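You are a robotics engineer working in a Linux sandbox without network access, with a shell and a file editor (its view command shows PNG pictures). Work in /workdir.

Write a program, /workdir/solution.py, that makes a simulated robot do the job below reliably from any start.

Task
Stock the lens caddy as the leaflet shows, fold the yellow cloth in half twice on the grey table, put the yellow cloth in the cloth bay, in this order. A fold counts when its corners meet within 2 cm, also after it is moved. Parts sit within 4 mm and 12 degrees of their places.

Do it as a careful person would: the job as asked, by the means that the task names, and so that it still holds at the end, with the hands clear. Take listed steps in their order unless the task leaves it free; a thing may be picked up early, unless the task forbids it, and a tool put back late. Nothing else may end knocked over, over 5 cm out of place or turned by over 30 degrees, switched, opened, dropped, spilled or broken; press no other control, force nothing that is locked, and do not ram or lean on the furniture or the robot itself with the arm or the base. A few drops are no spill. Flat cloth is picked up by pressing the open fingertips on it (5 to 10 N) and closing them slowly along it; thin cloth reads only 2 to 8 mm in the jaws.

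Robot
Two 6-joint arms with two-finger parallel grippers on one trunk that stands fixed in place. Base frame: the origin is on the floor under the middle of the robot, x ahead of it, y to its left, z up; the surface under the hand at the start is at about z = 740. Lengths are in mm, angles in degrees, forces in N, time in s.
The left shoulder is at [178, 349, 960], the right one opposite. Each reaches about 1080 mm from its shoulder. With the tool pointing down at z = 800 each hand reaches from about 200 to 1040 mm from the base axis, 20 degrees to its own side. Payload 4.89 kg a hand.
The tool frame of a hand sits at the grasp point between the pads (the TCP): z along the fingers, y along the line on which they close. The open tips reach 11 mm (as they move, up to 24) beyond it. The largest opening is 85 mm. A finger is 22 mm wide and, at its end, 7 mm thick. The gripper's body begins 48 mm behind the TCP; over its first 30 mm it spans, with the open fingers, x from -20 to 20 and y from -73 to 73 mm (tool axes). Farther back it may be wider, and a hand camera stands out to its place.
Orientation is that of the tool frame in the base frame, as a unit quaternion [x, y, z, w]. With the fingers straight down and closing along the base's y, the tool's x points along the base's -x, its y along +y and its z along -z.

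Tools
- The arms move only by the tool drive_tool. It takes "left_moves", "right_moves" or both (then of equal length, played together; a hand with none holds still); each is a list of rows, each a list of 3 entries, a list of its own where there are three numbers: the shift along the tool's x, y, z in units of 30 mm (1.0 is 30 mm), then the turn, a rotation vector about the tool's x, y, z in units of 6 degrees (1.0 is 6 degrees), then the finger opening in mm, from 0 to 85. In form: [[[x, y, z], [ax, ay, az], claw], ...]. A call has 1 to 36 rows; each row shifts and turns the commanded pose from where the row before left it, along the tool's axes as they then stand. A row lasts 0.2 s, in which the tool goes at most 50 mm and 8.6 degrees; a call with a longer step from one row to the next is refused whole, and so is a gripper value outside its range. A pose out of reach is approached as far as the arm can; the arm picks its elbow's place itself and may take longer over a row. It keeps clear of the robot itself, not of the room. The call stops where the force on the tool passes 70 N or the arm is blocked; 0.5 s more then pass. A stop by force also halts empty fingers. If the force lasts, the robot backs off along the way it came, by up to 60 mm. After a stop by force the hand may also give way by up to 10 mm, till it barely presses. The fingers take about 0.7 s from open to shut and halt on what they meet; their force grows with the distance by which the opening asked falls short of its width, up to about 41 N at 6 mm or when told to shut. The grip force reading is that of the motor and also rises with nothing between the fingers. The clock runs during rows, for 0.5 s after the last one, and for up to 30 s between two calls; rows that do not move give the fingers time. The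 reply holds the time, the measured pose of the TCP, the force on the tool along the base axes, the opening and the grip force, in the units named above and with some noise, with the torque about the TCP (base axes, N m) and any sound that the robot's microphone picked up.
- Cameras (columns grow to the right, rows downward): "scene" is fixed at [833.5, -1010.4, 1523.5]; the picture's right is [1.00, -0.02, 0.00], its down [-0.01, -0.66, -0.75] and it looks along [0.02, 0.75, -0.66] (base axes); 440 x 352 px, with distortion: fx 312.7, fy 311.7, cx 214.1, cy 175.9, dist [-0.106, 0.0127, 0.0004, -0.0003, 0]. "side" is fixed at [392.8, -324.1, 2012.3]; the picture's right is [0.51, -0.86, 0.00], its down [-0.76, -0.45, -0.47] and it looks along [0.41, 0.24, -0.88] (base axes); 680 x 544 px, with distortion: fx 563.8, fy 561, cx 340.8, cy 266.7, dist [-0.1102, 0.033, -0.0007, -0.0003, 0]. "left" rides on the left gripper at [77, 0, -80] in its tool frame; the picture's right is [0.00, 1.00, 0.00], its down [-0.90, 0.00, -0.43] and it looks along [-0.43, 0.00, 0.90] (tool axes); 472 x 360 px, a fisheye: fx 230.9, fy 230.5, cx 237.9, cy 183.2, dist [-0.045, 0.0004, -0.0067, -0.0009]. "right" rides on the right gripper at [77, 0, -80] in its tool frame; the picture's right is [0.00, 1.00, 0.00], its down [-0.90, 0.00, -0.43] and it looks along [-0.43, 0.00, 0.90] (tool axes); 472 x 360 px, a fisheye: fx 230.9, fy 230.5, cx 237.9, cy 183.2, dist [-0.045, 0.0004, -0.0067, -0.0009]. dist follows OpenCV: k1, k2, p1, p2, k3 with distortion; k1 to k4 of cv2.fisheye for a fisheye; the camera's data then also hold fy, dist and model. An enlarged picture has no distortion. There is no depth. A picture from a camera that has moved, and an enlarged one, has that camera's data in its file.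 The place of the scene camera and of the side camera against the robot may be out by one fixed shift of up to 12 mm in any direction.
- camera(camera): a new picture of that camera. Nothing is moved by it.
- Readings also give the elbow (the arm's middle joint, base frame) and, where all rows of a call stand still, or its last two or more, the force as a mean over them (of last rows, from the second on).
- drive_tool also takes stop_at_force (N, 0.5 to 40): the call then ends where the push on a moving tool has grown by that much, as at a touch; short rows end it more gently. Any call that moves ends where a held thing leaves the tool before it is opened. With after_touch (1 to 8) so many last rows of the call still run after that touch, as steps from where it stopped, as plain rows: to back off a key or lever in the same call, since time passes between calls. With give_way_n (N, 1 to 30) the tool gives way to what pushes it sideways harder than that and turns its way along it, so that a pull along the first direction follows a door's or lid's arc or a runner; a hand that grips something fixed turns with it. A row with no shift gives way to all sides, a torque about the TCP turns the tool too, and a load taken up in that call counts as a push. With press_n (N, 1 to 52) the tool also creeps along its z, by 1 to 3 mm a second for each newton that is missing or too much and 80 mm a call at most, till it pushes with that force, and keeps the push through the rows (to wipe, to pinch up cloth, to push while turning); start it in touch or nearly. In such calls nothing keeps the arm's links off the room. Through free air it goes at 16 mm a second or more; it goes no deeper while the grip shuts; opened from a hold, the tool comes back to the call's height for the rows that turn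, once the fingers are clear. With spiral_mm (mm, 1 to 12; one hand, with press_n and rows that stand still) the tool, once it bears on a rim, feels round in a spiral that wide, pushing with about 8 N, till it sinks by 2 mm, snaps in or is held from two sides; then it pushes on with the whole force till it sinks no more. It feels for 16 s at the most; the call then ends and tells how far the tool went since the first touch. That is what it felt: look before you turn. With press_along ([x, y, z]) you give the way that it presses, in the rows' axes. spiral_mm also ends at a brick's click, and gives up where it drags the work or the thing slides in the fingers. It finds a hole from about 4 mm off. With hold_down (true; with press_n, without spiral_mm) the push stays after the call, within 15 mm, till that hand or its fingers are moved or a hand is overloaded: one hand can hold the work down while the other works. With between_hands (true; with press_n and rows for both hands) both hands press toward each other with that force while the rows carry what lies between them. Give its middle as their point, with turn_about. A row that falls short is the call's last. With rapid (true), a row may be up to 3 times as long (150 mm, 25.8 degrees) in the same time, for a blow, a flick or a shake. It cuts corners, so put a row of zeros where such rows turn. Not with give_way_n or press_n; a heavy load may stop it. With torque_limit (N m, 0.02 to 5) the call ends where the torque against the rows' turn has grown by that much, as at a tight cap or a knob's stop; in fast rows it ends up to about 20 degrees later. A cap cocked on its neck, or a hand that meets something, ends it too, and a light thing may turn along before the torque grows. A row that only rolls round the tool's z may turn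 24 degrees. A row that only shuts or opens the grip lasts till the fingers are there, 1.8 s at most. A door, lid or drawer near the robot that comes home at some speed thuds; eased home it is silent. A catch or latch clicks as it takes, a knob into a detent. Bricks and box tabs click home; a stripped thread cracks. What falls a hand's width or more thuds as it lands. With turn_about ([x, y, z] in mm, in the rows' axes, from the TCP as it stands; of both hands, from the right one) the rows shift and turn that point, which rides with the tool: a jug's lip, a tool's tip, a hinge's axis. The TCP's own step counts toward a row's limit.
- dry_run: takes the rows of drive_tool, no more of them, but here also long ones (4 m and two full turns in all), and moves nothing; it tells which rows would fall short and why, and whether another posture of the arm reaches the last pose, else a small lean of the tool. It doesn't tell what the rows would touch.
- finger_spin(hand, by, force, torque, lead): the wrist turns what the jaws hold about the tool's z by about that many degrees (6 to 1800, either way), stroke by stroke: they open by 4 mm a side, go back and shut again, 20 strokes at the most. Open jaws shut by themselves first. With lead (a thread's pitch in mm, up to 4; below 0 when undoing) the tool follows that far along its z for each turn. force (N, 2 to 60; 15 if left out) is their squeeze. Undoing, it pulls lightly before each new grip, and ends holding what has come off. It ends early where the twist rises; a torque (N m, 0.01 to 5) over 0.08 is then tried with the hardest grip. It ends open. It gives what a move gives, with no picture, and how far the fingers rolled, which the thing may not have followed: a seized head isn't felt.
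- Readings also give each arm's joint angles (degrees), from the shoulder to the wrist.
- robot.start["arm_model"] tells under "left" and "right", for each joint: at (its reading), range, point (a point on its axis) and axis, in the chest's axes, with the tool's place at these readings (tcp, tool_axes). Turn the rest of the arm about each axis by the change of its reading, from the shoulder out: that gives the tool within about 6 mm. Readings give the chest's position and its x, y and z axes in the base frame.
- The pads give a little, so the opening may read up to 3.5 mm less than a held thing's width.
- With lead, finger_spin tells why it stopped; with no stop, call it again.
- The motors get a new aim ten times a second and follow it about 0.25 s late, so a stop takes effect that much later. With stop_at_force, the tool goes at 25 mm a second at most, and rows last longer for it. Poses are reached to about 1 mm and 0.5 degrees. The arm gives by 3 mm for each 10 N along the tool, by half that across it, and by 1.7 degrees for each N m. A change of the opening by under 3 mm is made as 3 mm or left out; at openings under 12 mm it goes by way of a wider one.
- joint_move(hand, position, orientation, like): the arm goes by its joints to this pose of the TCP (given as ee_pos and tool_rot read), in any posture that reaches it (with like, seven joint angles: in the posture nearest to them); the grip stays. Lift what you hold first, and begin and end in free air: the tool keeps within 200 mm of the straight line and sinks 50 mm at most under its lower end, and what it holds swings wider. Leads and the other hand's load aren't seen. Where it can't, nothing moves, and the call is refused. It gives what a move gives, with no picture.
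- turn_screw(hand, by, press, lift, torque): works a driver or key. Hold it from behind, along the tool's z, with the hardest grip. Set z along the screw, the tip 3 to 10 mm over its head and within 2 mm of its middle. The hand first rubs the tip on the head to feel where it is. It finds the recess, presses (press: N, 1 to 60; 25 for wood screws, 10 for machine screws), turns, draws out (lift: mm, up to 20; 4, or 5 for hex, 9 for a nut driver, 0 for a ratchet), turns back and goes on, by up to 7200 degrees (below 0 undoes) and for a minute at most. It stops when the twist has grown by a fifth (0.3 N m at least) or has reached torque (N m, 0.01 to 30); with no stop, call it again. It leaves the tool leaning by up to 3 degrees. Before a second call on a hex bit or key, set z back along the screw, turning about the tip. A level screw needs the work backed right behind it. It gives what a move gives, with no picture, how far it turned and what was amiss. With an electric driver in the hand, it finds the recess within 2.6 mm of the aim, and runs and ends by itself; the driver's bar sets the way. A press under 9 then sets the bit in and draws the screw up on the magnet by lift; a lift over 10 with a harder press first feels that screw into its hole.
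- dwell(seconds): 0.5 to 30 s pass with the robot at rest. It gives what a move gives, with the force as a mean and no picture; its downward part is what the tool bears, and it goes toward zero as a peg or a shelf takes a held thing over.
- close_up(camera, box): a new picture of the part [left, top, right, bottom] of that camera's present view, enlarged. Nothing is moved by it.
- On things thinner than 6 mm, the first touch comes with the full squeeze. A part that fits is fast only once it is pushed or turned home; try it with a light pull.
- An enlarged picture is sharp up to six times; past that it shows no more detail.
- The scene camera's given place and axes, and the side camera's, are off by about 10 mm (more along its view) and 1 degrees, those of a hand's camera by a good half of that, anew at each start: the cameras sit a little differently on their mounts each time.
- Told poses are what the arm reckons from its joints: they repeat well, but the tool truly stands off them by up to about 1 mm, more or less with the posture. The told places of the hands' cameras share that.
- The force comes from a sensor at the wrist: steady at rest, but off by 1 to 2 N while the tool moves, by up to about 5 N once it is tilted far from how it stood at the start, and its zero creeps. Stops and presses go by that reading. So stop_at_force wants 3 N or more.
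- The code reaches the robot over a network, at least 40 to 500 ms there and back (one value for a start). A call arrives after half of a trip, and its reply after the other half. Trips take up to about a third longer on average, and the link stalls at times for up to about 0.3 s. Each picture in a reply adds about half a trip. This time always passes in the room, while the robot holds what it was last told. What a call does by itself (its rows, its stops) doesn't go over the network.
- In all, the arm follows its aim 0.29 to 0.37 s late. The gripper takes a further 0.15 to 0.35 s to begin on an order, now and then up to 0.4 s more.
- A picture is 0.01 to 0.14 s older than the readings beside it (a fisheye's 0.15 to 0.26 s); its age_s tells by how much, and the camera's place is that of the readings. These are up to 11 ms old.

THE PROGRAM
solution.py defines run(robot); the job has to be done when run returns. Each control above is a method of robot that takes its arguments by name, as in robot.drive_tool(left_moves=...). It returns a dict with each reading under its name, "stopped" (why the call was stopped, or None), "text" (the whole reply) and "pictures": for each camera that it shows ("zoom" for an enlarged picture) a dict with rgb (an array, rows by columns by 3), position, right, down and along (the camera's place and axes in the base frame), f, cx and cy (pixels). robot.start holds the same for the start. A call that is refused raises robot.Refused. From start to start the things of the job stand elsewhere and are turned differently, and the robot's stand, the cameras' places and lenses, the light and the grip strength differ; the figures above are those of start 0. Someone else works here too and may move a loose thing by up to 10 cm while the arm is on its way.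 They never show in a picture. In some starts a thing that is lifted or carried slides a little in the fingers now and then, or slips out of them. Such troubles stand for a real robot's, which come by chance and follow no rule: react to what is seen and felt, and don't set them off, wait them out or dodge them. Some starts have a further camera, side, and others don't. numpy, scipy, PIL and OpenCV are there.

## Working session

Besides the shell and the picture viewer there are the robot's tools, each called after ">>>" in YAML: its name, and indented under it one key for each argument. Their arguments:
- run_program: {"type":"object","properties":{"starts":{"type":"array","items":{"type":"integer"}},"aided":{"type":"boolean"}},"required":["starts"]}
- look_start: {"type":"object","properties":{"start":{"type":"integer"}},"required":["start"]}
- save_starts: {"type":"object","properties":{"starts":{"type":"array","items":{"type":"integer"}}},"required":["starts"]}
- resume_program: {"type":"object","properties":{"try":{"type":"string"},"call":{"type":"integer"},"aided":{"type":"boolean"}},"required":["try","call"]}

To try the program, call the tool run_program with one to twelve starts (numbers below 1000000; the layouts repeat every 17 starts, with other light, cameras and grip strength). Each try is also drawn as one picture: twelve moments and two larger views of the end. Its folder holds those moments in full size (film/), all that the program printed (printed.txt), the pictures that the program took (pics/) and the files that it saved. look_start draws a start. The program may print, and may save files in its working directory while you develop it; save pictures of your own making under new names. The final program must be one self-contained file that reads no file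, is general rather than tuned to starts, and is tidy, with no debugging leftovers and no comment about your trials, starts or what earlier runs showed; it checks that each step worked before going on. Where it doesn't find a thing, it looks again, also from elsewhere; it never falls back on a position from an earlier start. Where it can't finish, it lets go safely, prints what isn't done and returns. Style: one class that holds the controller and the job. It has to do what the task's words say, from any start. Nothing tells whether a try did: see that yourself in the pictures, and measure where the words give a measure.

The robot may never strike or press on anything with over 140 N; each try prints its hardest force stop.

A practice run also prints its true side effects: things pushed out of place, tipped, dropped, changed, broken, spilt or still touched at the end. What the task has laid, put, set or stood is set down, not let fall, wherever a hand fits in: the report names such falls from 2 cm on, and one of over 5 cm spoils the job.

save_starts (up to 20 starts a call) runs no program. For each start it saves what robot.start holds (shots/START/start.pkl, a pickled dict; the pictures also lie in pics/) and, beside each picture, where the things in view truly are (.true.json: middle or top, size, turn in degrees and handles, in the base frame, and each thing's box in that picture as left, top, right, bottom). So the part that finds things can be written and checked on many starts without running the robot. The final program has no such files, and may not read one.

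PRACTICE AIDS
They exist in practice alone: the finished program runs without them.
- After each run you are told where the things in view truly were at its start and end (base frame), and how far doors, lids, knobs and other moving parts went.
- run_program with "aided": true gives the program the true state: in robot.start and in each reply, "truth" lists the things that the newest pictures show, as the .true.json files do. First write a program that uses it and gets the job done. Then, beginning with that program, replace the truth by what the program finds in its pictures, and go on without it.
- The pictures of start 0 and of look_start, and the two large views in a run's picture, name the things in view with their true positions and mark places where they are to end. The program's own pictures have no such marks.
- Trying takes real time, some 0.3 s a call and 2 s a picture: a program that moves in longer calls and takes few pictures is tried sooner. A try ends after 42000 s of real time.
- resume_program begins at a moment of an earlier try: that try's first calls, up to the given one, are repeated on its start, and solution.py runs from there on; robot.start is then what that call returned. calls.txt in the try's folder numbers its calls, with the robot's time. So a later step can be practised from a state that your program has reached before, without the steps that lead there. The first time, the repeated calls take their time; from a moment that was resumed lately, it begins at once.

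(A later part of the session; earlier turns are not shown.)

```bash
cd /workdir && cat src/00_head.py src/05_init.py src/10_motion.py src/15_room.py
```

```text
"""Stock the lens caddy, fold the yellow cloth twice and lay it in the cloth bay.

Lengths are in mm and angles in degrees. A hand's pose is the array
[x, y, z, yaw, pitch, roll] in the base frame: at zero angles the fingers point
down, close along y and have the camera behind them; pitch leans the fingers
ahead and roll leans them to the left. A body is a pair (origin, rotation).
"""
import cv2
import numpy as np
from scipy import ndimage
from scipy.optimize import least_squares
from scipy.spatial.transform import Rotation

HANDS = ("left", "right")
SIDE = {"left": 1.0, "right": -1.0}
UP = np.array([0.0, 0.0, 1.0])
FINGERS_DOWN = Rotation.from_quat([0, 1, 0, 0])
TABLE_Z = 740.0
TRAVEL_Z = 930.0
# Above this height the window's frame stands out over the table's back edge.
WINDOW_Z, WINDOW_FRAME = 1170.0, 40.0

# The hand's camera: its place and a line of sight that passes the fingers (tool frame).
CAMERA_PLACE = np.array([77.0, 0.0, -80.0])
SIGHT = np.array([-0.17, 0.0, 0.985])
# Yaw, distance, lean and side step of the views that tell how a camera sits on its mount.
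CALIBRATION_VIEWS = ((0, 310, 0, 130), (0, 310, 0, -130), (-60, 300, -20, 0), (-125, 220, 0, 0),
                     (0, 215, 0, 0), (0, 330, 25, 0), (70, 300, -15, 0), (125, 220, 0, 0))

# The arm: tool to wrist, the wrist's two offsets, and the span of the two long links.
WRIST_BACK, WRIST_ASIDE, WRIST_AHEAD, ARM_SPAN = 242.0, 134.0, 100.0, 817.0

# The caddy, in its own frame: x across it, y towards the cloth bay, z up from the table.
CADDY_HALF = np.array([91.0, 158.0])
CADDY_TOP, CADDY_FLOOR, FOAM_TOP = 28.0, 4.0, 23.0
FOAM_MIDDLE = np.array([0.0, -86.0, FOAM_TOP])
BAY_MIDDLE = np.array([0.0, 69.0, CADDY_FLOOR])
BAY_HALF = np.array([87.0, 85.0])

# The parts in the leaflet's order. hole: x, y and radius in the caddy's frame.
# profile: (height, radius, colour from there on) up the outline of the round part.
# hold: height of the fingertips over the part's foot, and the width that they meet.
PARTS = {
    "spare lens": dict(
        hole=(-55.0, -54.5, 27.0), hold=(27.0, 52.0), mark=("black", 30.0),
        profile=[(0, 25, "black"), (28, 25, "black"), (28, 26, "black"), (42, 26, "black"),
                 (42, 21, "any")]),
    "air blower": dict(
        hole=(10.0, -54.5, 21.0), hold=(30.0, 40.0), mark=("orange", 35.0),
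        profile=[(0, 15, "orange"), (10, 20, "orange"), (45, 20, "orange"), (62, 7, "black"),
                 (98, 2, "black")]),
    "wipes tin": dict(
        hole=(64.0, -54.5, 16.0), hold=(34.0, 31.0), mark=("plain", 35.0),
        profile=[(0, 15, "steel"), (17, 15, "white"), (38, 15, "steel"), (46, 15.5, "steel"),
                 (56, 15.5, "plain")]),
    "lens fluid bottle": dict(
        hole=(-63.3, -124.5, 17.0), hold=(30.0, 32.0), mark=("green", 40.0),
        profile=[(0, 16, "white"), (14, 16, "green"), (44, 16, "white"), (50, 16, "white"),
                 (58, 8, "green"), (72, 8, "green"), (80, 4, "green")]),
    "swab tube": dict(
        hole=(-14.3, -124.5, 13.0), hold=(48.0, 26.0), mark=("red", 72.0),
        profile=[(0, 12, "white"), (64, 12, "red"), (64, 13, "red"), (76, 13, "red")]),
    "lens brush": dict(
        hole=(27.6, -124.5, 10.0), hold=(30.0, 18.0), mark=("yellow", 22.0),
        profile=[(0, 9, "yellow"), (44, 9, "yellow"), (44, 7.5, "steel"), (56, 7.5, "brown"),
                 (68, 9.5, "brown"), (76, 7, "brown")]),
    "inspection torch": dict(
        hole=(68.6, -124.5, 12.0), hold=(46.0, 18.0), mark=("purple", 37.0),
        profile=[(0, 11, "purple"), (18, 11, "purple"), (24, 9, "purple"), (74, 9, "purple")]),
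}

# Hue range, least saturation and range of brightness (the table's is 1) of each colour.
COLOURS = {
    "red": ((-15, 12), 0.5, (0.2, 9)), "orange": ((14, 34), 0.6, (0.3, 9)),
    "yellow": ((36, 66), 0.36, (0.18, 9)), "green": ((115, 170), 0.45, (0.15, 9)),
    "blue": ((200, 235), 0.4, (0.15, 9)), "purple": ((268, 320), 0.4, (0.1, 9)),
}


class Job:
    """The controller of both arms and the job that they do."""

    class Unfinished(Exception):
        """A step could not be done."""

    def __init__(self, robot):
        self.robot = robot
        self.now = robot.start
        chest = np.array(self.now["chest position"], float)
        self.shoulder = {hand: chest + self.now["arm_model"][hand]["point"][0] for hand in HANDS}
        self.opening = {hand: 85.0 for hand in HANDS}
        self.mount = {hand: np.zeros(6) for hand in HANDS}
        self.skews = {hand: [] for hand in HANDS}
        self.grey = {hand: np.full(3, 150.0) for hand in HANDS}
        self.lens = {}
        for hand in HANDS:
            pose, picture = self.pose(hand), self.now["pictures"][hand]
            back = self.attitude(pose).inv()
            self.lens[hand] = {**picture, **{key: back.apply(picture[key]) for key in ("right", "down", "along")},
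                               "position": CAMERA_PLACE}
        self.table = None
        self.caddy = None
        self.parts = {}
        self.stocked = set()

    # ------------------------------------------------------------------ motion

    @staticmethod
    def attitude(pose):
        """The tool's rotation at a pose."""
        return Rotation.from_euler("ZYX", [pose[3], -pose[4], pose[5]], degrees=True) * FINGERS_DOWN

    @staticmethod
    def turn(angle):
        return Rotation.from_euler("z", angle, degrees=True)

    @staticmethod
    def heading(way):
        return np.degrees(np.arctan2(way[1], way[0]))

    @staticmethod
    def unit(way):
        return way / np.maximum(np.linalg.norm(way, axis=-1, keepdims=True), 1e-9)

    @staticmethod
    def wrap(angle, around=0.0):
        return (angle - around + 180.0) % 360.0 - 180.0 + around

    def bearing(self, hand, wrist):
        """The heading of the arm's plane when its wrist is at that point."""
        out = wrist[:2] - self.shoulder[hand][:2]
        aside = np.arcsin(min(1.0, WRIST_ASIDE / np.linalg.norm(out)))
        return self.heading(out) + SIDE[hand] * np.degrees(aside)

    def pose(self, hand):
        """The measured pose of a hand."""
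        place = np.array(self.now[hand + "_ee_pos"], float)
        rotation = Rotation.from_quat(self.now[hand + "_tool_rot"]) * FINGERS_DOWN.inv()
        yaw, pitch, roll = rotation.as_euler("ZYX", degrees=True)
        return np.r_[place, self.wrap(yaw, self.bearing(hand, place)), -pitch, roll]

    def spare_reach(self, hand, pose):
        """How much farther the arm could stretch at this pose; below zero it can't take it."""
        along = self.attitude(pose).apply(UP)
        wrist = pose[:3] - WRIST_BACK * along
        bearing = self.bearing(hand, wrist)
        if abs(pose[3] - bearing) > 155:
            return -100.0
        aside = self.turn(bearing).apply([0.0, 1.0, 0.0])
        link = wrist - WRIST_AHEAD * self.unit(np.cross(along, aside)) - self.shoulder[hand]
        span = np.linalg.norm(link - (link @ aside) * aside)
        return min(ARM_SPAN - 10 - span, span - 220)

    def drive(self, rows, **options):
        """Plays rows for one or both hands; returns why they were stopped, or None."""
        for first in range(0, len(next(iter(rows.values()))), 36):
            moves = {hand + "_moves": rows[hand][first:first + 36] for hand in rows}
            self.now = self.robot.drive_tool(**moves, **options)
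            if self.now["stopped"]:
                return self.now["stopped"]
        return None

    def still(self, hand, count):
        return [[[0, 0, 0], [0, 0, 0], float(self.opening[hand])]] * count

    def move(self, ways, step=45.0, rest=0, **options):
        """Takes the hands together through their lists of poses, by step mm a row at most."""
        at = {hand: self.pose(hand) for hand in ways}
        rows = {hand: [] for hand in ways}
        for goals in zip(*ways.values()):
            legs = [np.asarray(goal, float) - at[hand] for hand, goal in zip(ways, goals)]
            count = max(1, *(int(np.ceil(max(np.linalg.norm(leg[:3]) / step, np.abs(leg[3:]).sum() / 8)))
                             for leg in legs))
            for hand, leg in zip(ways, legs):
                for _ in range(count):
                    back = self.attitude(at[hand]).inv()
                    at[hand] = at[hand] + leg / count
                    swing = (back * self.attitude(at[hand])).as_rotvec(degrees=True)
                    rows[hand].append([(back.apply(leg[:3] / count) / 30).tolist(),
                                       (swing / 6).tolist(), float(self.opening[hand])])
        return self.drive({hand: rows[hand] + self.still(hand, rest) for hand in ways}, **options)

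    def go(self, hand, *poses, **options):
        return self.move({hand: poses}, **options)

    def settle(self, hand, pose):
        """Takes up what a move has left between the hand and its goal."""
        for _ in range(3):
            miss = np.abs(self.pose(hand) - pose)
            if miss[:3].max() < 0.3 and miss[3:].max() < 0.3:
                break
            self.go(hand, pose, step=10.0)

    def travel(self, hand, pose, height=TRAVEL_Z, **options):
        """Goes up, across above everything on the table, and down to the pose."""
        here = self.pose(hand)
        start, end = here.copy(), np.array(pose, float)
        start[2], end[2] = max(start[2], height), max(end[2], height)
        way = [start, end]
        for back in range(0, 200, 20):
            way = [start, end] if back == 0 else [start - [back, 0, 0, 0, 0, 0], end - [back, 0, 0, 0, 0, 0]]
            if all(self.fits(hand, passed, -8) for passed in np.linspace(*way, 12)):
                break
        if back:
            way = [self.raised(here, min(70, start[2] - here[2])), *way]
        stopped = self.go(hand, *way, pose, **options)
        if stopped:
            self.go(hand, self.raised(self.pose(hand), 60))
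        return stopped

    @staticmethod
    def raised(pose, by):
        return pose + np.array([0, 0, by, 0, 0, 0.0])

    def jaws(self, openings, rows=2):
        self.opening.update(openings)
        self.drive({hand: self.still(hand, rows) for hand in openings})

    def width(self, hand):
        return self.now[hand + "_gripper_width"]

    def park(self, hand):
        """Draws a hand back to its own side, out of the other's way and view."""
        self.travel(hand, np.array([430.0, SIDE[hand] * 480, 1080.0, 0, 0, 0]))

    # ------------------------------------------------------ room round the hand

    @staticmethod
    def tip_length(opening):
        """How far the fingertips reach beyond the tool point at this opening."""
        return np.interp(opening, [0, 20, 35, 50, 65, 85], [24.3, 23.8, 22.7, 20.7, 17.5, 11.0])

    def hand_boxes(self, opening):
        """Fingers (eight boxes), palm, body and camera as low and high corners in the tool frame."""
        tip, pad = self.tip_length(opening), opening / 2
        finger = [((-11, pad, tip - 18), (11, pad + 8, tip)),
                  ((-13, pad, tip - 36), (13, pad + 15, tip - 18)),
                  ((-18, pad, tip - 50), (18, pad + 24, tip - 36)),
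                  ((-20, max(pad - 10, 0), -78), (20, max(pad + 31, 62), tip - 50))]
        mirrored = [((a[0], -b[1], a[2]), (b[0], -a[1], b[2])) for a, b in finger]
        body = [((-20, -40, -78), (20, 40, -48)), ((-42, -50, -200), (42, 50, -78)),
                ((42, -25, -112), (102, 25, -62))]
        return np.array(finger + mirrored + body, float)

    def corners(self, pose, opening):
        """The corners of the hand's boxes in the base frame."""
        boxes = self.hand_boxes(opening)
        picks = np.indices((2, 2, 2)).reshape(3, -1).T
        return pose[:3] + self.attitude(pose).apply(boxes[:, picks, [0, 1, 2]].reshape(-1, 3))

    def fits(self, hand, pose, margin=0.0):
        """Whether the arm can take the pose and stay this far off the wall behind the table."""
        if self.spare_reach(hand, pose) < min(margin, 0):
            return False
        if self.table is None:
            return True
        wrist = pose[:3] - WRIST_BACK * self.attitude(pose).apply(UP)
        points = np.vstack([self.corners(pose, self.opening[hand]), wrist + [70, 0, 60]])
        frame = np.where(points[:, 2] > WINDOW_Z, WINDOW_FRAME, 0.0)
        return (points[:, 0] + frame).max() < self.table[1][0] - margin

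    def gap(self, pose, opening, points):
        """The least distance from the hand to any of these points."""
        local = self.attitude(pose).inv().apply(points - pose[:3])
        local = local[np.linalg.norm(local, axis=1) < 230][:, None]
        boxes = self.hand_boxes(opening)
        outside = np.maximum(np.maximum(boxes[:, 0] - local, local - boxes[:, 1]), 0)
        return np.linalg.norm(outside, axis=-1).min(initial=100.0)
```

```bash
cd /workdir && cat src/20_camera.py src/25_table.py src/30_caddy.py src/40_shapes.py src/dev.py; cat ex.py devlib.py
```

```text
    # ----------------------------------------------------------------- cameras

    @staticmethod
    def project(picture, points):
        """The pixels at which a picture shows these points."""
        seen = (np.asarray(points, float) - picture["eye"]) @ picture["axes"]
        if picture.get("model") == "fisheye":
            aside = np.maximum(np.hypot(seen[..., 0], seen[..., 1]), 1e-9)
            angle = np.minimum(np.arctan2(aside, seen[..., 2]), 1.4)
            scale = angle * np.polyval(np.r_[picture["dist"][::-1], 1.0], angle ** 2) / aside
        else:
            scale = 1 / np.maximum(seen[..., 2], 1e-3)
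        focal = np.array([picture["f"], picture.get("fy", picture["f"])])
        return seen[..., :2] * scale[..., None] * focal + [picture["cx"], picture["cy"]]

    @staticmethod
    def sample(image, pixels, outside=0.0):
        """The image's values at these pixels."""
        flat = np.clip(pixels.reshape(-1, 2), -9, 9999).astype(np.float32)
        grid = np.resize(flat, (len(flat) // 1000 + 1, 1000, 2))
        values = cv2.remap(np.asarray(image, np.float32), grid, None, cv2.INTER_LINEAR,
                           borderValue=(outside,) * 4)
        return values.reshape(-1, *image.shape[2:])[:len(flat)].reshape(*pixels.shape[:-1], *image.shape[2:])

    @staticmethod
    def mounted(picture, mount):
        """The picture with its camera put right by the mount's shift and turn."""
        u, _, v = np.linalg.svd(np.array([picture["right"], picture["down"], picture["along"]]).T)
        axes = u @ v
        return dict(picture, eye=picture["position"] + axes @ mount[:3],
                    axes=axes @ Rotation.from_rotvec(mount[3:], degrees=True).as_matrix())

    def camera_at(self, hand, pose):
        """The hand's camera, without a picture, as it stands at a pose."""
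        rotation = self.attitude(pose)
        told = {key: rotation.apply(self.lens[hand][key]) for key in ("position", "right", "down", "along")}
        told["position"] += pose[:3]
        return self.mounted({**self.lens[hand], **told}, self.mount[hand])

    def look(self, hand, points=None):
        """A new picture from a hand's camera, enlarged to the points if any are given."""
        pose = self.pose(hand)
        box = None
        if points is not None:
            pixels = self.project(self.camera_at(hand, pose), points).reshape(-1, 2)
            low = np.maximum(pixels.min(0) - 3, 0)
            high = np.minimum(pixels.max(0) + 3, self.lens[hand]["rgb"].shape[1::-1])
            if 20 < (high - low).min() and (high - low).max() < 300:
                box = [int(edge) for edge in np.r_[low, high]]
        if box:
            picture = self.robot.close_up(camera=hand, box=box)["pictures"]["zoom"]
        else:
            picture = self.robot.camera(camera=hand)["pictures"][hand]
        return self.develop(hand, picture, pose, self.width(hand))

    def develop(self, hand, picture, pose, opening):
        """Adds to a picture its true camera, what the fingers hide, and colours set by the table's grey."""
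        self.skews[hand].append(picture["position"] - pose[:3] - self.attitude(pose).apply(CAMERA_PLACE))
        position = picture["position"] - np.median(self.skews[hand], 0)
        picture = self.mounted(dict(picture, hand=hand, position=position, opening=opening), self.mount[hand])
        rgb = picture["rgb"].astype(np.float32)
        hidden = np.zeros(rgb.shape[:2], np.uint8)
        if picture.get("model") == "fisheye":
            rows, columns = np.indices(hidden.shape)
            hidden[np.hypot(columns - picture["cx"], rows - picture["cy"]) > 0.99 * picture["f"]] = 1
        margin = 1.5 if self.mount[hand].any() else 6.0
        palm = np.array([[-30, -50, -90], [20, 50, -62]])
        for low, high in [*self.hand_boxes(opening)[:8], palm]:
            corners = np.stack(np.meshgrid(*np.linspace(low - margin, high + margin, 4).T), -1).reshape(-1, 3)
            pixels = self.project(picture, pose[:3] + self.attitude(pose).apply(corners))
            cv2.fillConvexPoly(hidden, cv2.convexHull(np.clip(pixels, -3000, 3000).astype(np.int32)), 1)
        picture["open"] = 1.0 - hidden
        shown = rgb[hidden == 0]
        grey = shown[np.ptp(shown, axis=1) < 0.2 * shown.max(1)]
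        if len(grey) > 500:
            grey = grey[grey.sum(1) > 0.6 * np.percentile(grey.sum(1), 90)]
            self.grey[hand] = np.maximum(np.median(grey, 0), 30)
        picture["tone"] = cv2.GaussianBlur(rgb, (0, 0), 0.7) / self.grey[hand].astype(np.float32)
        picture["hsv"] = cv2.cvtColor(picture["tone"], cv2.COLOR_RGB2HSV)
        return picture

    @staticmethod
    def coloured(picture, colour):
        """Which pixels show this colour."""
        hue, saturation, value = np.moveaxis(picture["hsv"], -1, 0)
        if colour in COLOURS:
            (first, last), least, (dark, bright) = COLOURS[colour]
            return ((hue - first) % 360 < last - first) & (saturation > least) & (value > dark) & (value < bright)
        if colour == "black":
            return value < 0.42
        if colour == "brown":
            return (value < 0.85) & (saturation < 0.55)
        if colour in ("white", "steel", "plain"):
            return (saturation < 0.22) & (value > {"white": 0.6, "steel": 0.25, "plain": 0.5}[colour])
        return value > -1

    @staticmethod
    def plane(low, high, pitch, z):
        """A level grid of points, indexed by x and then by y."""
        x, y = np.meshgrid(np.arange(low[0], high[0], pitch), np.arange(low[1], high[1], pitch), indexing="ij")
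        return np.stack([x, y, np.full(x.shape, float(z))], -1)

    def share(self, pictures, images, grid):
        """The mean of an image per picture over the pictures that show each grid point, and their count."""
        total, count = np.zeros(grid.shape[:-1]), np.zeros(grid.shape[:-1])
        for picture, image in zip(pictures, images):
            pixels = self.project(picture, grid)
            shown = self.sample(picture["open"], pixels) > 0.99
            total += shown * self.sample(image, pixels)
            count += shown
        return total / np.maximum(count, 1), count

    def viewpoint(self, hand, point, distance, yaw, lean=0.0):
        """The pose at which the camera sees the point from that far, clear of the fingers, or None.

        With no lean the fingers point straight down. The hand leans out as far as reach and wall demand.
        """
        point = np.asarray(point, float)
        yaw = self.wrap(yaw, self.bearing(hand, point))
        out = self.turn(-yaw).apply(self.unit((point - self.shoulder[hand]) * [1, 1, 0]))
        for more in range(0, 55, 5):
            pose = np.array([0, 0, 0, yaw, lean + more * out[0], more * out[1]], float)
            pose[:3] = point - self.attitude(pose).apply(distance * SIGHT + CAMERA_PLACE)
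            if self.fits(hand, pose, 10) and self.corners(pose, 85.0)[:, 2].min() > TABLE_Z + 115:
                return pose
        return None

    # ---------------------------------------------------- fitting known shapes

    def drawn(self, picture, body, points, tangents):
        """Pixels and pixel normals of a body's edge points, and the pixels per mm at each."""
        places = body[0] + body[1].apply(points)
        pixels = self.project(picture, places)
        along = self.unit(self.project(picture, places + 0.5 * body[1].apply(tangents)) - pixels)
        normals = np.stack([along[:, 1], -along[:, 0]], -1)
        across = self.unit(np.cross(body[1].apply(tangents), places - picture["eye"]))
        scale = np.abs(np.sum((self.project(picture, places + across) - pixels) * normals, -1))
        return pixels, normals, np.maximum(scale, 0.1)

    def edge_strength(self, picture, pixels, normals, blur):
        """How clearly, from 0 to 1, the picture has an edge across each normal."""
        key = ("tensor", round(blur, 1))
        if key not in picture:
            smooth = cv2.GaussianBlur(np.log(picture["tone"] + 0.12), (0, 0), max(0.6, 0.6 * blur))
            dy, dx = np.gradient(smooth, axis=(0, 1))
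            tensor = np.stack([(dx * dx).sum(-1), (dx * dy).sum(-1), (dy * dy).sum(-1)], -1)
            picture[key] = cv2.GaussianBlur(tensor, (0, 0), max(0.5, 0.5 * blur)) * (1.5 + blur) ** 2
        xx, xy, yy = np.moveaxis(self.sample(picture[key], pixels), -1, 0)
        across = xx * normals[..., 0] ** 2 + 2 * xy * normals[..., 0] * normals[..., 1] + yy * normals[..., 1] ** 2
        step = np.sqrt(np.maximum(across, 0)) - np.sqrt(np.maximum(xx + yy - across, 0))
        return np.maximum(step, 0) / (np.abs(step) + 0.12)

    def sweep(self, picture, shape, body, shifts, pitch):
        """How well the shape fits the picture at each of these shifts from the body's place."""
        points, tangents, patches = shape(picture, body)
        _, normals, scale = self.drawn(picture, body, points, tangents)
        pixels = self.project(picture, body[0] + shifts[:, None] + body[1].apply(points))
        shown = self.sample(picture["open"], pixels) > 0.99
        strength = self.edge_strength(picture, pixels, normals, 0.5 * pitch * np.median(scale))
        score = np.where(shown, strength, 0.15).mean(1)
        right = []
        for colour, places in patches.items():
            pixels = self.project(picture, body[0] + shifts[:, None] + body[1].apply(places))
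            shown = self.sample(picture["open"], pixels) > 0.99
            right.append(np.where(shown, self.sample(self.coloured(picture, colour), pixels), 0.5).mean(1))
        return score * np.mean(right, 0) ** 2 if right else score

    def search(self, picture, shape, body, span, pitch):
        """The best fit of the shape within span of the body's place, and its score."""
        shifts = self.plane((-span, -span), (span + 0.1, span + 0.1), pitch, 0).reshape(-1, 3)
        scores = self.sweep(picture, shape, body, shifts, pitch)
        return (body[0] + shifts[scores.argmax()], body[1]), scores.max()

    def match(self, picture, shape, body, reach):
        """Pairs the shape's edge points with the nearest clear edges within reach mm of them."""
        points, tangents, _ = shape(picture, body)
        pixels, normals, scale = self.drawn(picture, body, points, tangents)
        offsets = np.linspace(-1, 1, 41) * (reach * scale[:, None] + 1.5)
        line = pixels[:, None] + offsets[..., None] * normals[:, None]
        aside = normals[:, None, ::-1] * [1, -1]
        strip = sum(self.sample(picture["tone"], line + k * aside) for k in (-1.5, 0, 1.5)) / 3
        slope = np.linalg.norm(ndimage.gaussian_filter1d(strip, 1.5, axis=1, order=1), axis=-1)
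        slope /= (strip.mean((1, 2))[:, None] + 0.12) * np.diff(offsets)[:, :1]
        peak = (slope > np.roll(slope, 1, 1)) & (slope >= np.roll(slope, -1, 1))
        peak[:, [0, -1]] = False
        best = (slope * peak * np.exp(-np.linspace(-1.3, 1.3, 41) ** 2)).argmax(1)
        index = np.arange(len(points))
        shown = self.sample(picture["open"], line).min(1) > 0.99
        found = shown & peak[index, best] & (slope[index, best] > 0.03)
        return dict(picture=picture, points=points[found], pixels=line[index, best][found],
                    normals=normals[found] / scale[found, None], shown=shown.sum())

    def solve(self, matches, body, slack, axes=Rotation.identity()):
        """Moves the body, by about slack along and about the axes, onto its matched edges.

        With twelve slacks the camera's mount is fitted too. Returns the body and how
        much of its visible outline lies on edges.
        """
        slack = np.asarray(slack, float)
        free = slack > 0
        hand = matches[0]["picture"]["hand"]

        def unpack(values):
            change = np.zeros(len(slack))
            change[free] = values * slack[free]
            swing = Rotation.from_rotvec(axes.apply(change[3:6]), degrees=True)
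            return (body[0] + axes.apply(change[:3]), swing * body[1]), change[6:]

        def misses(values):
            moved, mount = unpack(values)
            out = []
            for pair in matches:
                picture = self.mounted(pair["picture"], mount) if len(mount) else pair["picture"]
                pixels = self.project(picture, moved[0] + moved[1].apply(pair["points"]).reshape(-1, 3))
                out.append(np.sum((pixels - pair["pixels"]) * pair["normals"], -1))
            return np.concatenate(out + [0.3 * values])

        if sum(len(pair["points"]) for pair in matches) < 12:
            return body, 0.0
        rough = least_squares(misses, np.zeros(free.sum()), loss="soft_l1", f_scale=0.3)
        fine = least_squares(misses, rough.x, loss="cauchy", f_scale=0.3)
        moved, mount = unpack(fine.x)
        if len(mount):
            self.mount[hand] = mount
        close = np.sum(np.abs(fine.fun[:-free.sum()]) < 0.7)
        return moved, close / sum(pair["shown"] for pair in matches)

    def align(self, picture, shape, body, slack, reaches=(2.5, 1.2), axes=Rotation.identity()):
        """Fits the shape to the picture's edges from close by."""
        quality = 0.0
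        for reach in reaches:
            body, quality = self.solve([self.match(picture, shape, body, reach)], body, slack, axes)
        return body, quality

    # --------------------------------------------------------------- the table

    def survey(self, hand, views):
        """Pictures of the table from high above, for views given as x, y and lean."""
        self.opening[hand] = 85.0
        pictures = []
        for x, y, lean in views:
            pose = self.viewpoint(hand, [x, y, TABLE_Z], 420, 0, lean)
            if pose is not None:
                self.travel(hand, pose, rest=2)
                pictures.append(self.look(hand))
        return pictures

    def spot_table(self, pictures):
        """The low and high corner of the table's top, or None."""
        grid = self.plane((250, -1000), (1300, 800), 4.0, TABLE_Z)
        grey = [(picture["hsv"][..., 1] < 0.11) & (picture["hsv"][..., 2] > 0.6) for picture in pictures]
        top = ndimage.binary_opening(self.share(pictures, grey, grid)[0] > 0.5, iterations=3)
        labels, count = ndimage.label(top)
        if count == 0:
            return None
        top = labels == 1 + np.bincount(labels.ravel())[1:].argmax()
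        bounds = np.zeros((2, 2))
        for axis in (0, 1):
            lines = np.ma.array(grid[..., axis], mask=~top)
            bounds[:, axis] = np.ma.median(lines.min(axis)), np.ma.median(lines.max(axis))
        return bounds if (bounds[1] - bounds[0]).min() > 350 else None

    # --------------------------------------------------------------- the caddy

    def in_caddy(self, point):
        return self.caddy[0] + self.caddy[1].apply(point)

    def hole(self, name):
        """Where a part's foot stands when it is in its hole."""
        return self.in_caddy([*PARTS[name]["hole"][:2], CADDY_FLOOR])

    def caddy_shape(self, picture, body):
        """The rims of the empty holes and the walls' upper edges."""
        points, tangents = [], []
        for name, part in PARTS.items():
            if name not in self.stocked:
                x, y, radius = part["hole"]
                angle = np.linspace(0, 2 * np.pi, 40, endpoint=False)
                ring = np.stack([np.cos(angle), np.sin(angle), 0 * angle], -1)
                points.append([x, y, FOAM_TOP] + radius * ring)
                tangents.append(np.cross(UP, ring))
        eye = body[1].inv().apply(picture["eye"] - body[0])
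        for axis in (0, 1):
            for sign in (-1, 1):
                wall = np.zeros((int(CADDY_HALF[1 - axis] / 8), 3))
                wall[:, axis] = sign * CADDY_HALF[axis]
                wall[:, 1 - axis] = np.linspace(-0.95, 0.95, len(wall)) * CADDY_HALF[1 - axis]
                wall[:, 2] = CADDY_TOP if sign * eye[axis] < CADDY_HALF[axis] else 0.5
                points.append(wall)
                tangents.append(np.tile(np.eye(3)[1 - axis], (len(wall), 1)))
        return np.concatenate(points), np.concatenate(tangents), {}

    def spot_caddy(self, pictures):
        """The caddy's rough place from its blue bay and dark foam, or None."""
        grid = self.plane(self.table[0] - 30, self.table[1] + 30, 5.0, TABLE_Z + 20)
        blue = [self.coloured(picture, "blue") for picture in pictures]
        dark = [tint | (picture["hsv"][..., 2] < 0.62) for tint, picture in zip(blue, pictures)]
        blue, dark = (self.share(pictures, masks, grid)[0].astype(np.float32) for masks in (blue, dark))
        around = self.plane((-200, -200), (201, 201), 5.0, 0)
        best, most = None, 0.75
        for angle in range(0, 360, 3):
            local = self.turn(-angle).apply(around.reshape(-1, 3))[:, :2].reshape(*around.shape[:2], 2)
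            outside = (np.abs(local) - CADDY_HALF).max(-1)
            bay, foam = (outside < 0) & (local[..., 1] > -15), (outside < 0) & (local[..., 1] < -15)
            rim = (outside > 4) & (outside < 20)
            score = (cv2.filter2D(blue, -1, bay / bay.sum() - 0.5 * foam / foam.sum() - 0.5 * rim / rim.sum())
                     + cv2.filter2D(dark, -1, 0.7 * (foam / foam.sum() - rim / rim.sum())))
            if score.max() > most:
                most = score.max()
                best = grid.reshape(-1, 3)[score.argmax()] * [1, 1, 0] + TABLE_Z * UP, self.turn(angle)
        self.note("spot caddy", most)
        return best

    def fit_caddy(self, picture, span):
        """The caddy as a picture shows it, within span of where it was, and the fit's quality."""
        turns = [self.turn(angle) * self.caddy[1] for angle in ((-2.5, 0, 2.5) if span > 6 else (0,))]
        body, _ = max((self.search(picture, self.caddy_shape, (self.caddy[0], rotation), span, 2.0)
                       for rotation in turns), key=lambda found: found[1])
        slack = [3, 3, 0, 0, 0, 2] if self.mount[picture["hand"]].any() else [3, 3, 5, 0.5, 0.5, 2]
        return self.align(picture, self.caddy_shape, body, slack, (3.0, 1.5, 1.0))

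    def foam_corners(self):
        return self.in_caddy([[x, y, FOAM_TOP] for x in (-102, 102) for y in (-168, -8)])

    def calibrate(self, hand):
        """Finds how the hand's camera sits on its mount, from views of the caddy's holes."""
        self.opening[hand] = 85.0
        matches = []
        for yaw, distance, lean, aside in CALIBRATION_VIEWS:
            middle = self.in_caddy(FOAM_MIDDLE)
            yaw += self.bearing(hand, middle)
            poses = (self.viewpoint(hand, middle + self.turn(yaw).apply([0, aside, 0]), distance + more, yaw, lean)
                     for more in range(0, 200, 25))
            pose = next((pose for pose in poses if pose is not None), None)
            if pose is None:
                continue
            self.travel(hand, pose, TABLE_Z + 160, rest=2)
            picture = self.look(hand, self.foam_corners())
            body, quality = self.fit_caddy(picture, 26)
            self.note("calibration view", hand, pose, quality, body[0], picture=picture, shape=self.caddy_shape, body=body)
            if quality > 0.55:
                matches.append(self.match(picture, self.caddy_shape, body, 1.0))
        if len(matches) < 4:
            return False
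        slack = [20, 20, 0, 0, 0, 5, 1, 1, 1, 0.12, 0.12, 0.12]
        body, quality = self.solve(matches, self.caddy, slack)
        matches = [self.match(self.mounted(pair["picture"], self.mount[hand]), self.caddy_shape, body, 1.0)
                   for pair in matches]
        body, quality = self.solve(matches, body, slack)
        self.note("calibration", hand, self.mount[hand], quality, body[0], body[1].as_euler("ZYX", degrees=True)[0])
        self.keep("calibration", (matches, self.mount[hand], self.truth("lens caddy")))
        if quality < 0.65:
            self.mount[hand] = np.zeros(6)
            return False
        self.caddy = body
        return True

    # ---------------------------------------------------------- seeing the parts

    def part_shape(self, name):
        """The function that gives a part's visible edges and colour patches in a picture."""
        profile = PARTS[name]["profile"]
        heights = np.array([0.0] + [point[0] for point in profile] + [profile[-1][0]])
        radii = np.array([0.0] + [point[1] for point in profile] + [0.0])
        colours = [profile[0][2]] + [point[2] for point in profile]
        slopes = self.unit(np.stack([np.diff(radii), np.diff(heights)], -1))
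        angle = np.linspace(0, 2 * np.pi, 36, endpoint=False)
        ring = np.stack([np.cos(angle), np.sin(angle), 0 * angle], -1)

        def shape(picture, body):
            eye = body[1].inv().apply(picture["eye"] - body[0])

            def visible(points):
                rays = points[:, None] + np.arange(2, 80, 2.0)[:, None] * self.unit(eye - points)[:, None]
                solid = np.interp(rays[..., 2], heights, radii, left=-1, right=-1)
                return ~(np.hypot(rays[..., 0], rays[..., 1]) < solid - 0.25).any(1)

            facing = [np.sum((dz * ring - dr * UP) * (eye - radii[k] * ring - heights[k] * UP), -1) > 0
                      for k, (dr, dz) in enumerate(slopes)]
            points, tangents, patches = [], [], {}
            for k, (dr, dz) in enumerate(slopes):
                if k:
                    marked = colours[k] != colours[k - 1]
                    rim = (facing[k] != facing[k - 1]) | (facing[k] & marked)
                    rim &= np.arange(len(ring)) % (1 if radii[k] > 10 else 2) == 0
                    points.append(radii[k] * ring[rim] + heights[k] * UP)
                    tangents.append(np.cross(UP, ring[rim]))
                length = np.hypot(radii[k + 1] - radii[k], heights[k + 1] - heights[k])
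                steps = (np.arange(int(length / 3)) + 0.5)[:, None] * length / max(int(length / 3), 1)
                graze = (radii[k] + dr / max(dz, 1e-6) * (eye[2] - heights[k])) / np.hypot(*eye[:2])
                for sign in (-1, 1) if abs(graze) < 1 else ():
                    out = self.turn(sign * np.degrees(np.arccos(graze))).apply(self.unit(eye * [1, 1, 0]))
                    points.append((radii[k] + steps * dr) * out + (heights[k] + steps * dz) * UP)
                    tangents.append(np.tile(dr * out + dz * UP, (len(steps), 1)))
                for step in steps[1::2, 0]:
                    patch = (radii[k] + step * dr) * ring[facing[k]][1::3] + (heights[k] + step * dz) * UP
                    patches.setdefault(colours[k], []).extend(patch[visible(patch)])
            points, tangents = np.concatenate(points), np.concatenate(tangents)
            shown = visible(points)
            patches = {colour: np.array(patch) for colour, patch in patches.items() if len(patch) > 3}
            return points[shown], tangents[shown], patches

        return shape

    # DEV ONLY
    logf = None
    count = 0
    def note(self, *a, picture=None, shape=None, body=None, image=None, marks=None):
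        import time
        if Job.logf is None:
            Job.logf = open("log.txt", "w"); Job.t0 = time.time()
        def f(x):
            if isinstance(x, (float, np.floating)): return "%.2f" % x
            if isinstance(x, np.ndarray): return str(np.round(x.astype(float), 1).tolist()).replace(" ", "")
            return str(x)
        tag = ""
        if picture is not None or image is not None:
            Job.count += 1; tag = "n%03d" % Job.count
            im = image if image is not None else picture["rgb"].copy()
            im = np.ascontiguousarray(im)
            if shape is not None and body is not None:
                pts, _, _ = shape(picture, body)
                for u in self.project(picture, body[0] + body[1].apply(pts)):
                    if np.abs(u).max() < 5000: cv2.circle(im, (int(u[0] * 16), int(u[1] * 16)), 10, (255, 0, 255), -1, cv2.LINE_AA, 4)
            if marks is not None:
                for u in self.project(picture, np.asarray(marks, float).reshape(-1, 3)):
                    if np.abs(u).max() < 5000: cv2.circle(im, (int(u[0]), int(u[1])), 3, (255, 0, 0), 1)
            cv2.imwrite(tag + "_" + str(a[0]).replace(" ", "_")[:20] + ".jpg", im[..., ::-1], [1, 92])
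        print("%5.0f %6.1f c%d" % (time.time() - Job.t0, self.now["time_s"], getattr(self.robot, "calls", 0)), tag, *map(f, a), file=Job.logf, flush=True)
    def keep(self, name, data):
        import pickle
        def slim(x):
            if isinstance(x, dict): return {k: slim(v) for k, v in x.items() if k not in ("tone", "hsv", "open") and not isinstance(k, tuple)}
            if isinstance(x, (list, tuple)): return [slim(v) for v in x]
            return x
        Job.count += 1
        pickle.dump(slim(data), open("k%03d_%s.pkl" % (Job.count, name), "wb"))
    def truth(self, name):
        return getattr(self.robot, "seen", {}).get(name)


class Counted:
    def __init__(s, r):
        s.r, s.calls, s.start, s.Refused, s.seen = r, 0, r.start, r.Refused, {}
        s.take(r.start)
    def take(s, out):
        for t in out.get("truth") or []: s.seen[t["name"]] = t
    def __getattr__(s, k):
        def call(**kw):
            s.calls += 1; out = getattr(s.r, k)(**kw); s.take(out); return out
        return call

def run(robot):
    j = Job(Counted(robot))
    pics = j.survey('right', [(560,-400,0),(820,-330,26)])
    j.park('right')
    pics += j.survey('left', [(560,30,0),(560,330,0),(840,330,26),(840,30,26)])
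    j.table=j.spot_table(pics); j.note('table',j.table,j.truth('grey table'))
    x=j.table[1][0]-170
    pics += j.survey('left', [(x,j.table[1][1]-420,0),(x,j.table[1][1]-130,0)])
    j.keep('survey', (pics, j.robot.seen))
    j.caddy = j.spot_caddy(pics)
    t=j.truth('lens caddy')
    j.note('caddy', j.caddy[0], j.caddy[1].as_euler('ZYX',degrees=True)[0], t['centre'], t['yaw'])
    j.calibrate('left')
    for n in PARTS:
        P=np.array(j.truth(n)['centre'])
        for lean,d in ((0,190),(35,260)):
            for more in range(0,100,10):
                pose=j.viewpoint('left',P,d+more,j.bearing('left',P),lean)
                if pose is not None: break
            else: continue
            j.travel('left',pose,880,rest=2)
            pic=j.look('left',P+62*np.vstack([np.eye(3),-np.eye(3)]))
            j.keep('part',(n,pic,j.pose('left'),j.truth(n),j.mount['left']))
    j.park('left')
    j.calibrate('right')
import pickle,glob,sys
from lib import *
np.set_printoptions(precision=2,suppress=True,linewidth=200)
def job(s=0):
    class R: Refused=Exception
    r=R(); r.start=pickle.load(open(f'/workdir/shots/{s%17}/start.pkl','rb')); j=Job(r); j.note=lambda *a,**k:None; j.keep=lambda *a,**k:None; return j
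def redevelop(j,pic,opening=85,mount=None):
    h=pic['hand']
    if mount is not None: j.mount[h]=np.array(mount)
    A=np.array([pic['right'],pic['down'],pic['along']]).T
    A0=np.array([[0,1,0],[-.9031,0,-.4294],[-.4294,0,.9031]]).T
    R=Rotation.from_matrix(A@A0.T); p=pic['position']-R.apply(CAMERA_PLACE)
    y,pi,ro=(R*FINGERS_DOWN.inv()).as_euler('ZYX',degrees=True); j.skews[h]=[]
    return j.develop(h,{k:v for k,v in pic.items() if k not in ('eye','axes')},np.r_[p,y,-pi,ro],pic.get('opening',opening))
def draw(j,pic,shape,body,k=1):
    im=cv2.resize(pic['rgb'],None,fx=k,fy=k,interpolation=cv2.INTER_CUBIC); pts,_,_=shape(pic,body)
    for u in (j.project(pic,body[0]+body[1].apply(pts))+.5)*k-.5: cv2.circle(im,(int(u[0]*16),int(u[1]*16)),14,(255,0,255),-1,cv2.LINE_AA,4)
    return im
def grid(ims,cols,out='/tmp/a.png'):
    ims=list(ims); H=max(i.shape[0] for i in ims); W=max(i.shape[1] for i in ims)
    ims=[cv2.copyMakeBorder(np.ascontiguousarray(i),0,H-i.shape[0],0,W-i.shape[1],0) for i in ims]
    while len(ims)%cols: ims.append(ims[0]*0)
    cv2.imwrite(out,np.vstack([np.hstack(ims[i:i+cols]) for i in range(0,len(ims),cols)])[...,::-1])
```

View /workdir/start0/pics/000_scene.png

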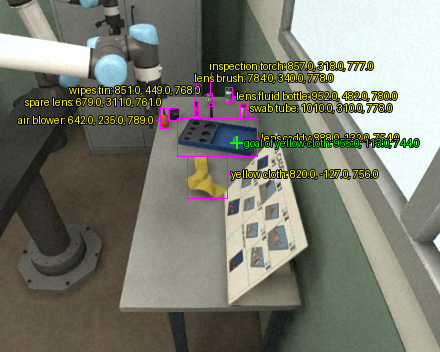

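View /workdir/start0/pics/000_side.png

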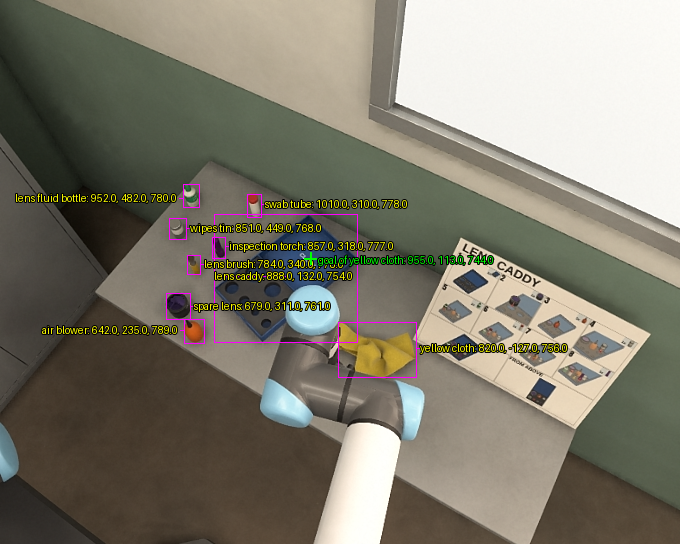

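```bash
cd /workdir && ls runs runs/006* | head -80; cat base.py; cat t1.py; cat cal1.py
```

```text
runs:
002_start4
003_start1
004_start1
004_start10
004_start11
004_start3
005_start10
005_start11
005_start16
005_start5
005_start7
005_start8
006_start0
006_start12
006_start3
006_start9

runs/006_start0:
calls.txt
film
film.png
k001_survey.pkl
k008_calibration.pkl
k015_calibration.pkl
k016_part.pkl
k017_part.pkl
k018_part.pkl
k019_part.pkl
k020_part.pkl
k021_part.pkl
k022_part.pkl
k023_part.pkl
k024_part.pkl
k025_part.pkl
k026_part.pkl
k027_part.pkl
k028_part.pkl
k029_part.pkl
log.txt
n002_calibration_view.jpg
n003_calibration_view.jpg
n004_calibration_view.jpg
n005_calibration_view.jpg
n006_calibration_view.jpg
n007_calibration_view.jpg
n009_calibration_view.jpg
n010_calibration_view.jpg
n011_calibration_view.jpg
n012_calibration_view.jpg
n013_calibration_view.jpg
n014_calibration_view.jpg
pics
printed.txt
solution.py

runs/006_start12:
calls.txt
film
film.png
k001_survey.pkl
k008_calibration.pkl
k015_calibration.pkl
k016_part.pkl
k017_part.pkl
k018_part.pkl
k019_part.pkl
k020_part.pkl
k021_part.pkl
k022_part.pkl
k023_part.pkl
k024_part.pkl
k025_part.pkl
k026_part.pkl
k027_part.pkl
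k028_part.pkl
k029_part.pkl
log.txt
n002_calibration_view.jpg
n003_calibration_view.jpg
import numpy as np, cv2, time, pickle
from scipy.spatial.transform import Rotation as Rot

def down(yaw=0.0, pitch=0.0):
    """tool down; yaw about base z; pitch>0 tilts fingers toward the side opposite to the camera"""
    return Rot.from_euler('z', yaw, degrees=True) * Rot.from_quat([0,1,0,0]) * Rot.from_euler('y', -pitch, degrees=True)

class Base:
    def __init__(s, robot):
        s.r = robot; s.last = robot.start
        s.open = {h: 85.0 for h in ('left','right')}
    def pose(s, h):
        return np.array(s.last[h+'_ee_pos'], float), Rot.from_quat(s.last[h+'_tool_rot'])
    def rows(s, h, way, step=45., turn=8., n=None):
        p, R = s.pose(h); out = []
        for (q, Q, g) in way:
            q = np.array(q, float); rv = (R.inv()*Q).as_rotvec()
            k = n or max(1, int(np.ceil(max(np.linalg.norm(q-p)/step, np.degrees(np.linalg.norm(rv))/turn))))
            for i in range(k):
                d = R.inv().apply((q-p)/(k-i))
                out.append([(d/30).tolist(), (np.degrees(rv)/k/6).tolist(), float(g)])
                p = p + R.apply(d); R = R*Rot.from_rotvec(rv/k)
        return out
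    def go(s, h, p, R=None, g=None, step=45., turn=8., **kw):
        if R is None: R = s.pose(h)[1]
        if g is None: g = s.open[h]
        s.open[h] = g
        rows = s.rows(h, [(p,R,g)], step, turn)
        while rows:
            s.last = s.r.drive_tool(**{h+'_moves': rows[:36]}, **kw); rows = rows[36:]
            if s.last['stopped']: print('STOP', s.last['stopped']); break
        return s.last
    def show(s, h, tag=''):
        l = s.last
        print(tag, 't', l['time_s'], l[h+'_ee_pos'], l[h+'_tool_rot'], 'F', l[h+'_force'], 'w', l[h+'_gripper_width'], l[h+'_grip_force'], l[h+'_joint angles'], l['stopped'], list(l['pictures']))
    def cloth(s, r=None):
        for t in (r or s.last).get('truth', []):
            if t['name']=='yellow cloth': return t
    def drive(s, h, rows, **kw):
        s.last = s.r.drive_tool(**{h+'_moves': rows}, **kw); s.open[h]=rows[-1][2]
        return s.last
    def still(s, g, n=1): return [[[0,0,0],[0,0,0],float(g)]]*n
    def cl(s, tag='', r=None):
        c = s.cloth(r)
        print(tag, 'cloth', None if c is None else (np.array(c['own_corners']).astype(int).tolist(), c['top_z'], c['lies_open']))
        return None if c is None else np.array(c['own_corners'])
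    def pinch(s, h, p, yaw, g=40, f=7, dg=5):
        s.go(h, [*p[:2],800], down(yaw), g)
        s.go(h, [*p[:2],772], down(yaw), g, step=15)
        s.drive(h, s.still(g,3), press_n=f); s.show(h,'pressed')
        s.drive(h, [s.still(x)[0] for x in list(np.arange(g-dg,0,-dg))+[0,0,0]], press_n=f); s.show(h,'shut')
def proj(c, P):
    d = np.asarray(P, float) - c['position']
    q = np.stack([d@c['right'], d@c['down'], d@c['along']], -1)
    if c.get('model') == 'fisheye':
        r = np.hypot(q[...,0], q[...,1]); t = np.arctan2(r, q[...,2]); k = c['dist']
        s = t*(1+k[0]*t**2+k[1]*t**4+k[2]*t**6+k[3]*t**8)/np.maximum(r,1e-9)
    else: s = 1/q[...,2]
    return np.stack([c['cx']+c['f']*q[...,0]*s, c['cy']+c.get('fy',c['f'])*q[...,1]*s], -1)
def camof(b,h):
    p,R=b.pose(h); c=dict(b.r.start['pictures'][h])
    c.update(position=p+R.apply([77,0,-80]), right=R.apply([0,1,0]), down=R.apply([-.9031,0,-.4294]), along=R.apply([-.4294,0,.9031])); return c
def zoom(b,h,P,size):
    c=camof(b,h); u=proj(c,P); k=size/2*c['f']/np.linalg.norm(P-c['position'])
    return b.r.close_up(camera=h, box=[int(max(0,u[0]-k)),int(max(0,u[1]-k)),int(min(472,u[0]+k)),int(min(360,u[1]+k))])
from devlib import *
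import time
for s in (0,3,9,12):
    j=job(s); pics,T=pickle.load(open(glob.glob(f'runs/006_start{s}/k*survey.pkl')[0],'rb')); pics=[redevelop(j,p) for p in pics]
    t=time.time(); j.table=j.spot_table(pics); j.note=print; c=j.spot_caddy(pics)
    print(j.table.ravel(),T['grey table']['top'],c[0],c[1].as_euler('ZYX',degrees=True)[0],T['lens caddy']['centre'],T['lens caddy']['yaw'],time.time()-t)
    for v in [(560,30,0),(560,330,0),(840,330,26),(840,30,26)]: print(j.viewpoint('left',[*v[:2],740],420,0,v[2]),end='')
    print()
import pickle,sys,numpy as np,cv2
from base import *
from scipy.optimize import least_squares
from scipy import ndimage as ni
H0=np.array([[-57,50,27],[9.5,50,21],[64,50,16],[-65,121,17],[-15.5,121,13],[27,121,10],[68.5,121,12]],float)
def fix(p,m):
    A=np.array([p['right'],p['down'],p['along']]).T
    U,_,V=np.linalg.svd(A); A=U@V
    B=A@Rot.from_rotvec(np.radians(m[3:])).as_matrix()
    return dict(p,position=p['position']+A@m[:3],right=B[:,0],down=B[:,1],along=B[:,2])
def W(c,u,v,z):
    a=np.radians(c[2]); return np.stack([c[0]+u*np.cos(a)+v*np.sin(a),c[1]+u*np.sin(a)-v*np.cos(a),u*0+z],-1)
def samp(p,P):
    m=proj(p,P).astype(np.float32); return cv2.remap(p['rgb'].astype(np.float32),m[...,0],m[...,1],cv2.INTER_LINEAR,borderMode=cv2.BORDER_REPLICATE)
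def coarse(p,c):
    u,v=np.meshgrid(np.arange(-110,110,.5),np.arange(0,170,.5)); im=np.log(samp(p,W(c,u,v,762))+8)
    foam=np.median(im[170:190,60:380].reshape(-1,3),0); d=np.minimum(np.linalg.norm(im-foam,axis=-1),.3)
    T=np.zeros(d.shape,np.float32)
    for a,b,r in H0:
        q=np.hypot(u-a,v-b); T+=((q<r)&(q>r-4))*1.-((q>r)&(q<r+3))
    s=cv2.matchTemplate(d.astype(np.float32),T[36:-36,36:-36],cv2.TM_CCOEFF_NORMED); j,i=np.unravel_index(s.argmax(),s.shape)
    return (i-36)/2,(j-36)/2
def rims(p,c,H,z,off,w):
    out=[]; th=np.linspace(0,2*np.pi,48,endpoint=False); t=np.arange(-w,w+1.01,.125)
    for k,(a,b,r) in enumerate(H):
        P=W(c,a+off[0]+np.outer(np.cos(th),r+t),b+off[1]+np.outer(np.sin(th),r+t),z)
        im=ni.gaussian_filter(samp(p,P),(0.7,0,0),mode='wrap'); ref=im[:,-8:].mean(1,keepdims=True)
        g=np.linalg.norm(ni.gaussian_filter1d(im/ref,2.5,axis=1,order=1),axis=-1)
        for i in range(len(th)):
            pk=[j for j in range(2,len(t)-4) if g[i,j]>g[i,j-1] and g[i,j]>=g[i,j+1] and g[i,j]>max(.008,.35*g[i].max())]
            if pk: out.append((k,*proj(p,P[i,pk[-1]])))
    return np.array(out)
def back(p,px,z):
    d=np.outer((px[:,0]-p['cx'])/p['f'],p['right'])+np.outer((px[:,1]-p['cy'])/p['f'],p['down'])+p['along']
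    return p['position']+d*((z-p['position'][2])/d[:,2])[:,None]
S=[8,7,10,5,16,11]; D=[]
for s in S:
    T,log=pickle.load(open(f'runs/005_start{s}/log.pkl','rb')); T={t['name']:t for t in T}; c=T['lens caddy']; c=np.array([*c['centre'][:2],c['yaw']])
    pics=[r['pictures']['zoom'] for n,l,r in log if n=='caddy']
    D.append((c,pics,[rims(p,c,H0,762,coarse(p,c),3) for p in pics]))
def res(x):
    H=x[:21].reshape(7,3); z=x[21]; out=[]
    for i,(c0,pics,E) in enumerate(D):
        y=x[22+9*i:31+9*i]; c=c0+y[6:]; out+= [y[:3]/5*.3,y[3:6]/.6*.3,y[6:]/.4*3]
        for p,e in zip(pics,E):
            k=e[:,0].astype(int); P=back(fix(p,y[:6]),e[:,1:],z)
            out.append(np.linalg.norm(P-W(c,H[k,0],H[k,1],z),axis=1)-H[k,2])
    return np.concatenate(out)
x=np.r_[H0.ravel(),762,np.zeros(9*len(S))]
for it in range(2):
    r=least_squares(res,x,loss='soft_l1',f_scale=.2); x=r.x
    np.set_printoptions(precision=2,suppress=True); print(x[:21].reshape(7,3),x[21],np.median(abs(r.fun)));print(x[22:].reshape(-1,9))
    D=[(c,pics,[rims(fix(p,x[22+9*i:28+9*i]),c+x[28+9*i:31+9*i],x[:21].reshape(7,3),x[21],(0,0),1.5) for p in pics]) for i,(c,pics,_) in enumerate(D)]
pickle.dump({s:x[22+9*i:31+9*i] for i,s in enumerate(S)},open('mounts005.pkl','wb'))
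```

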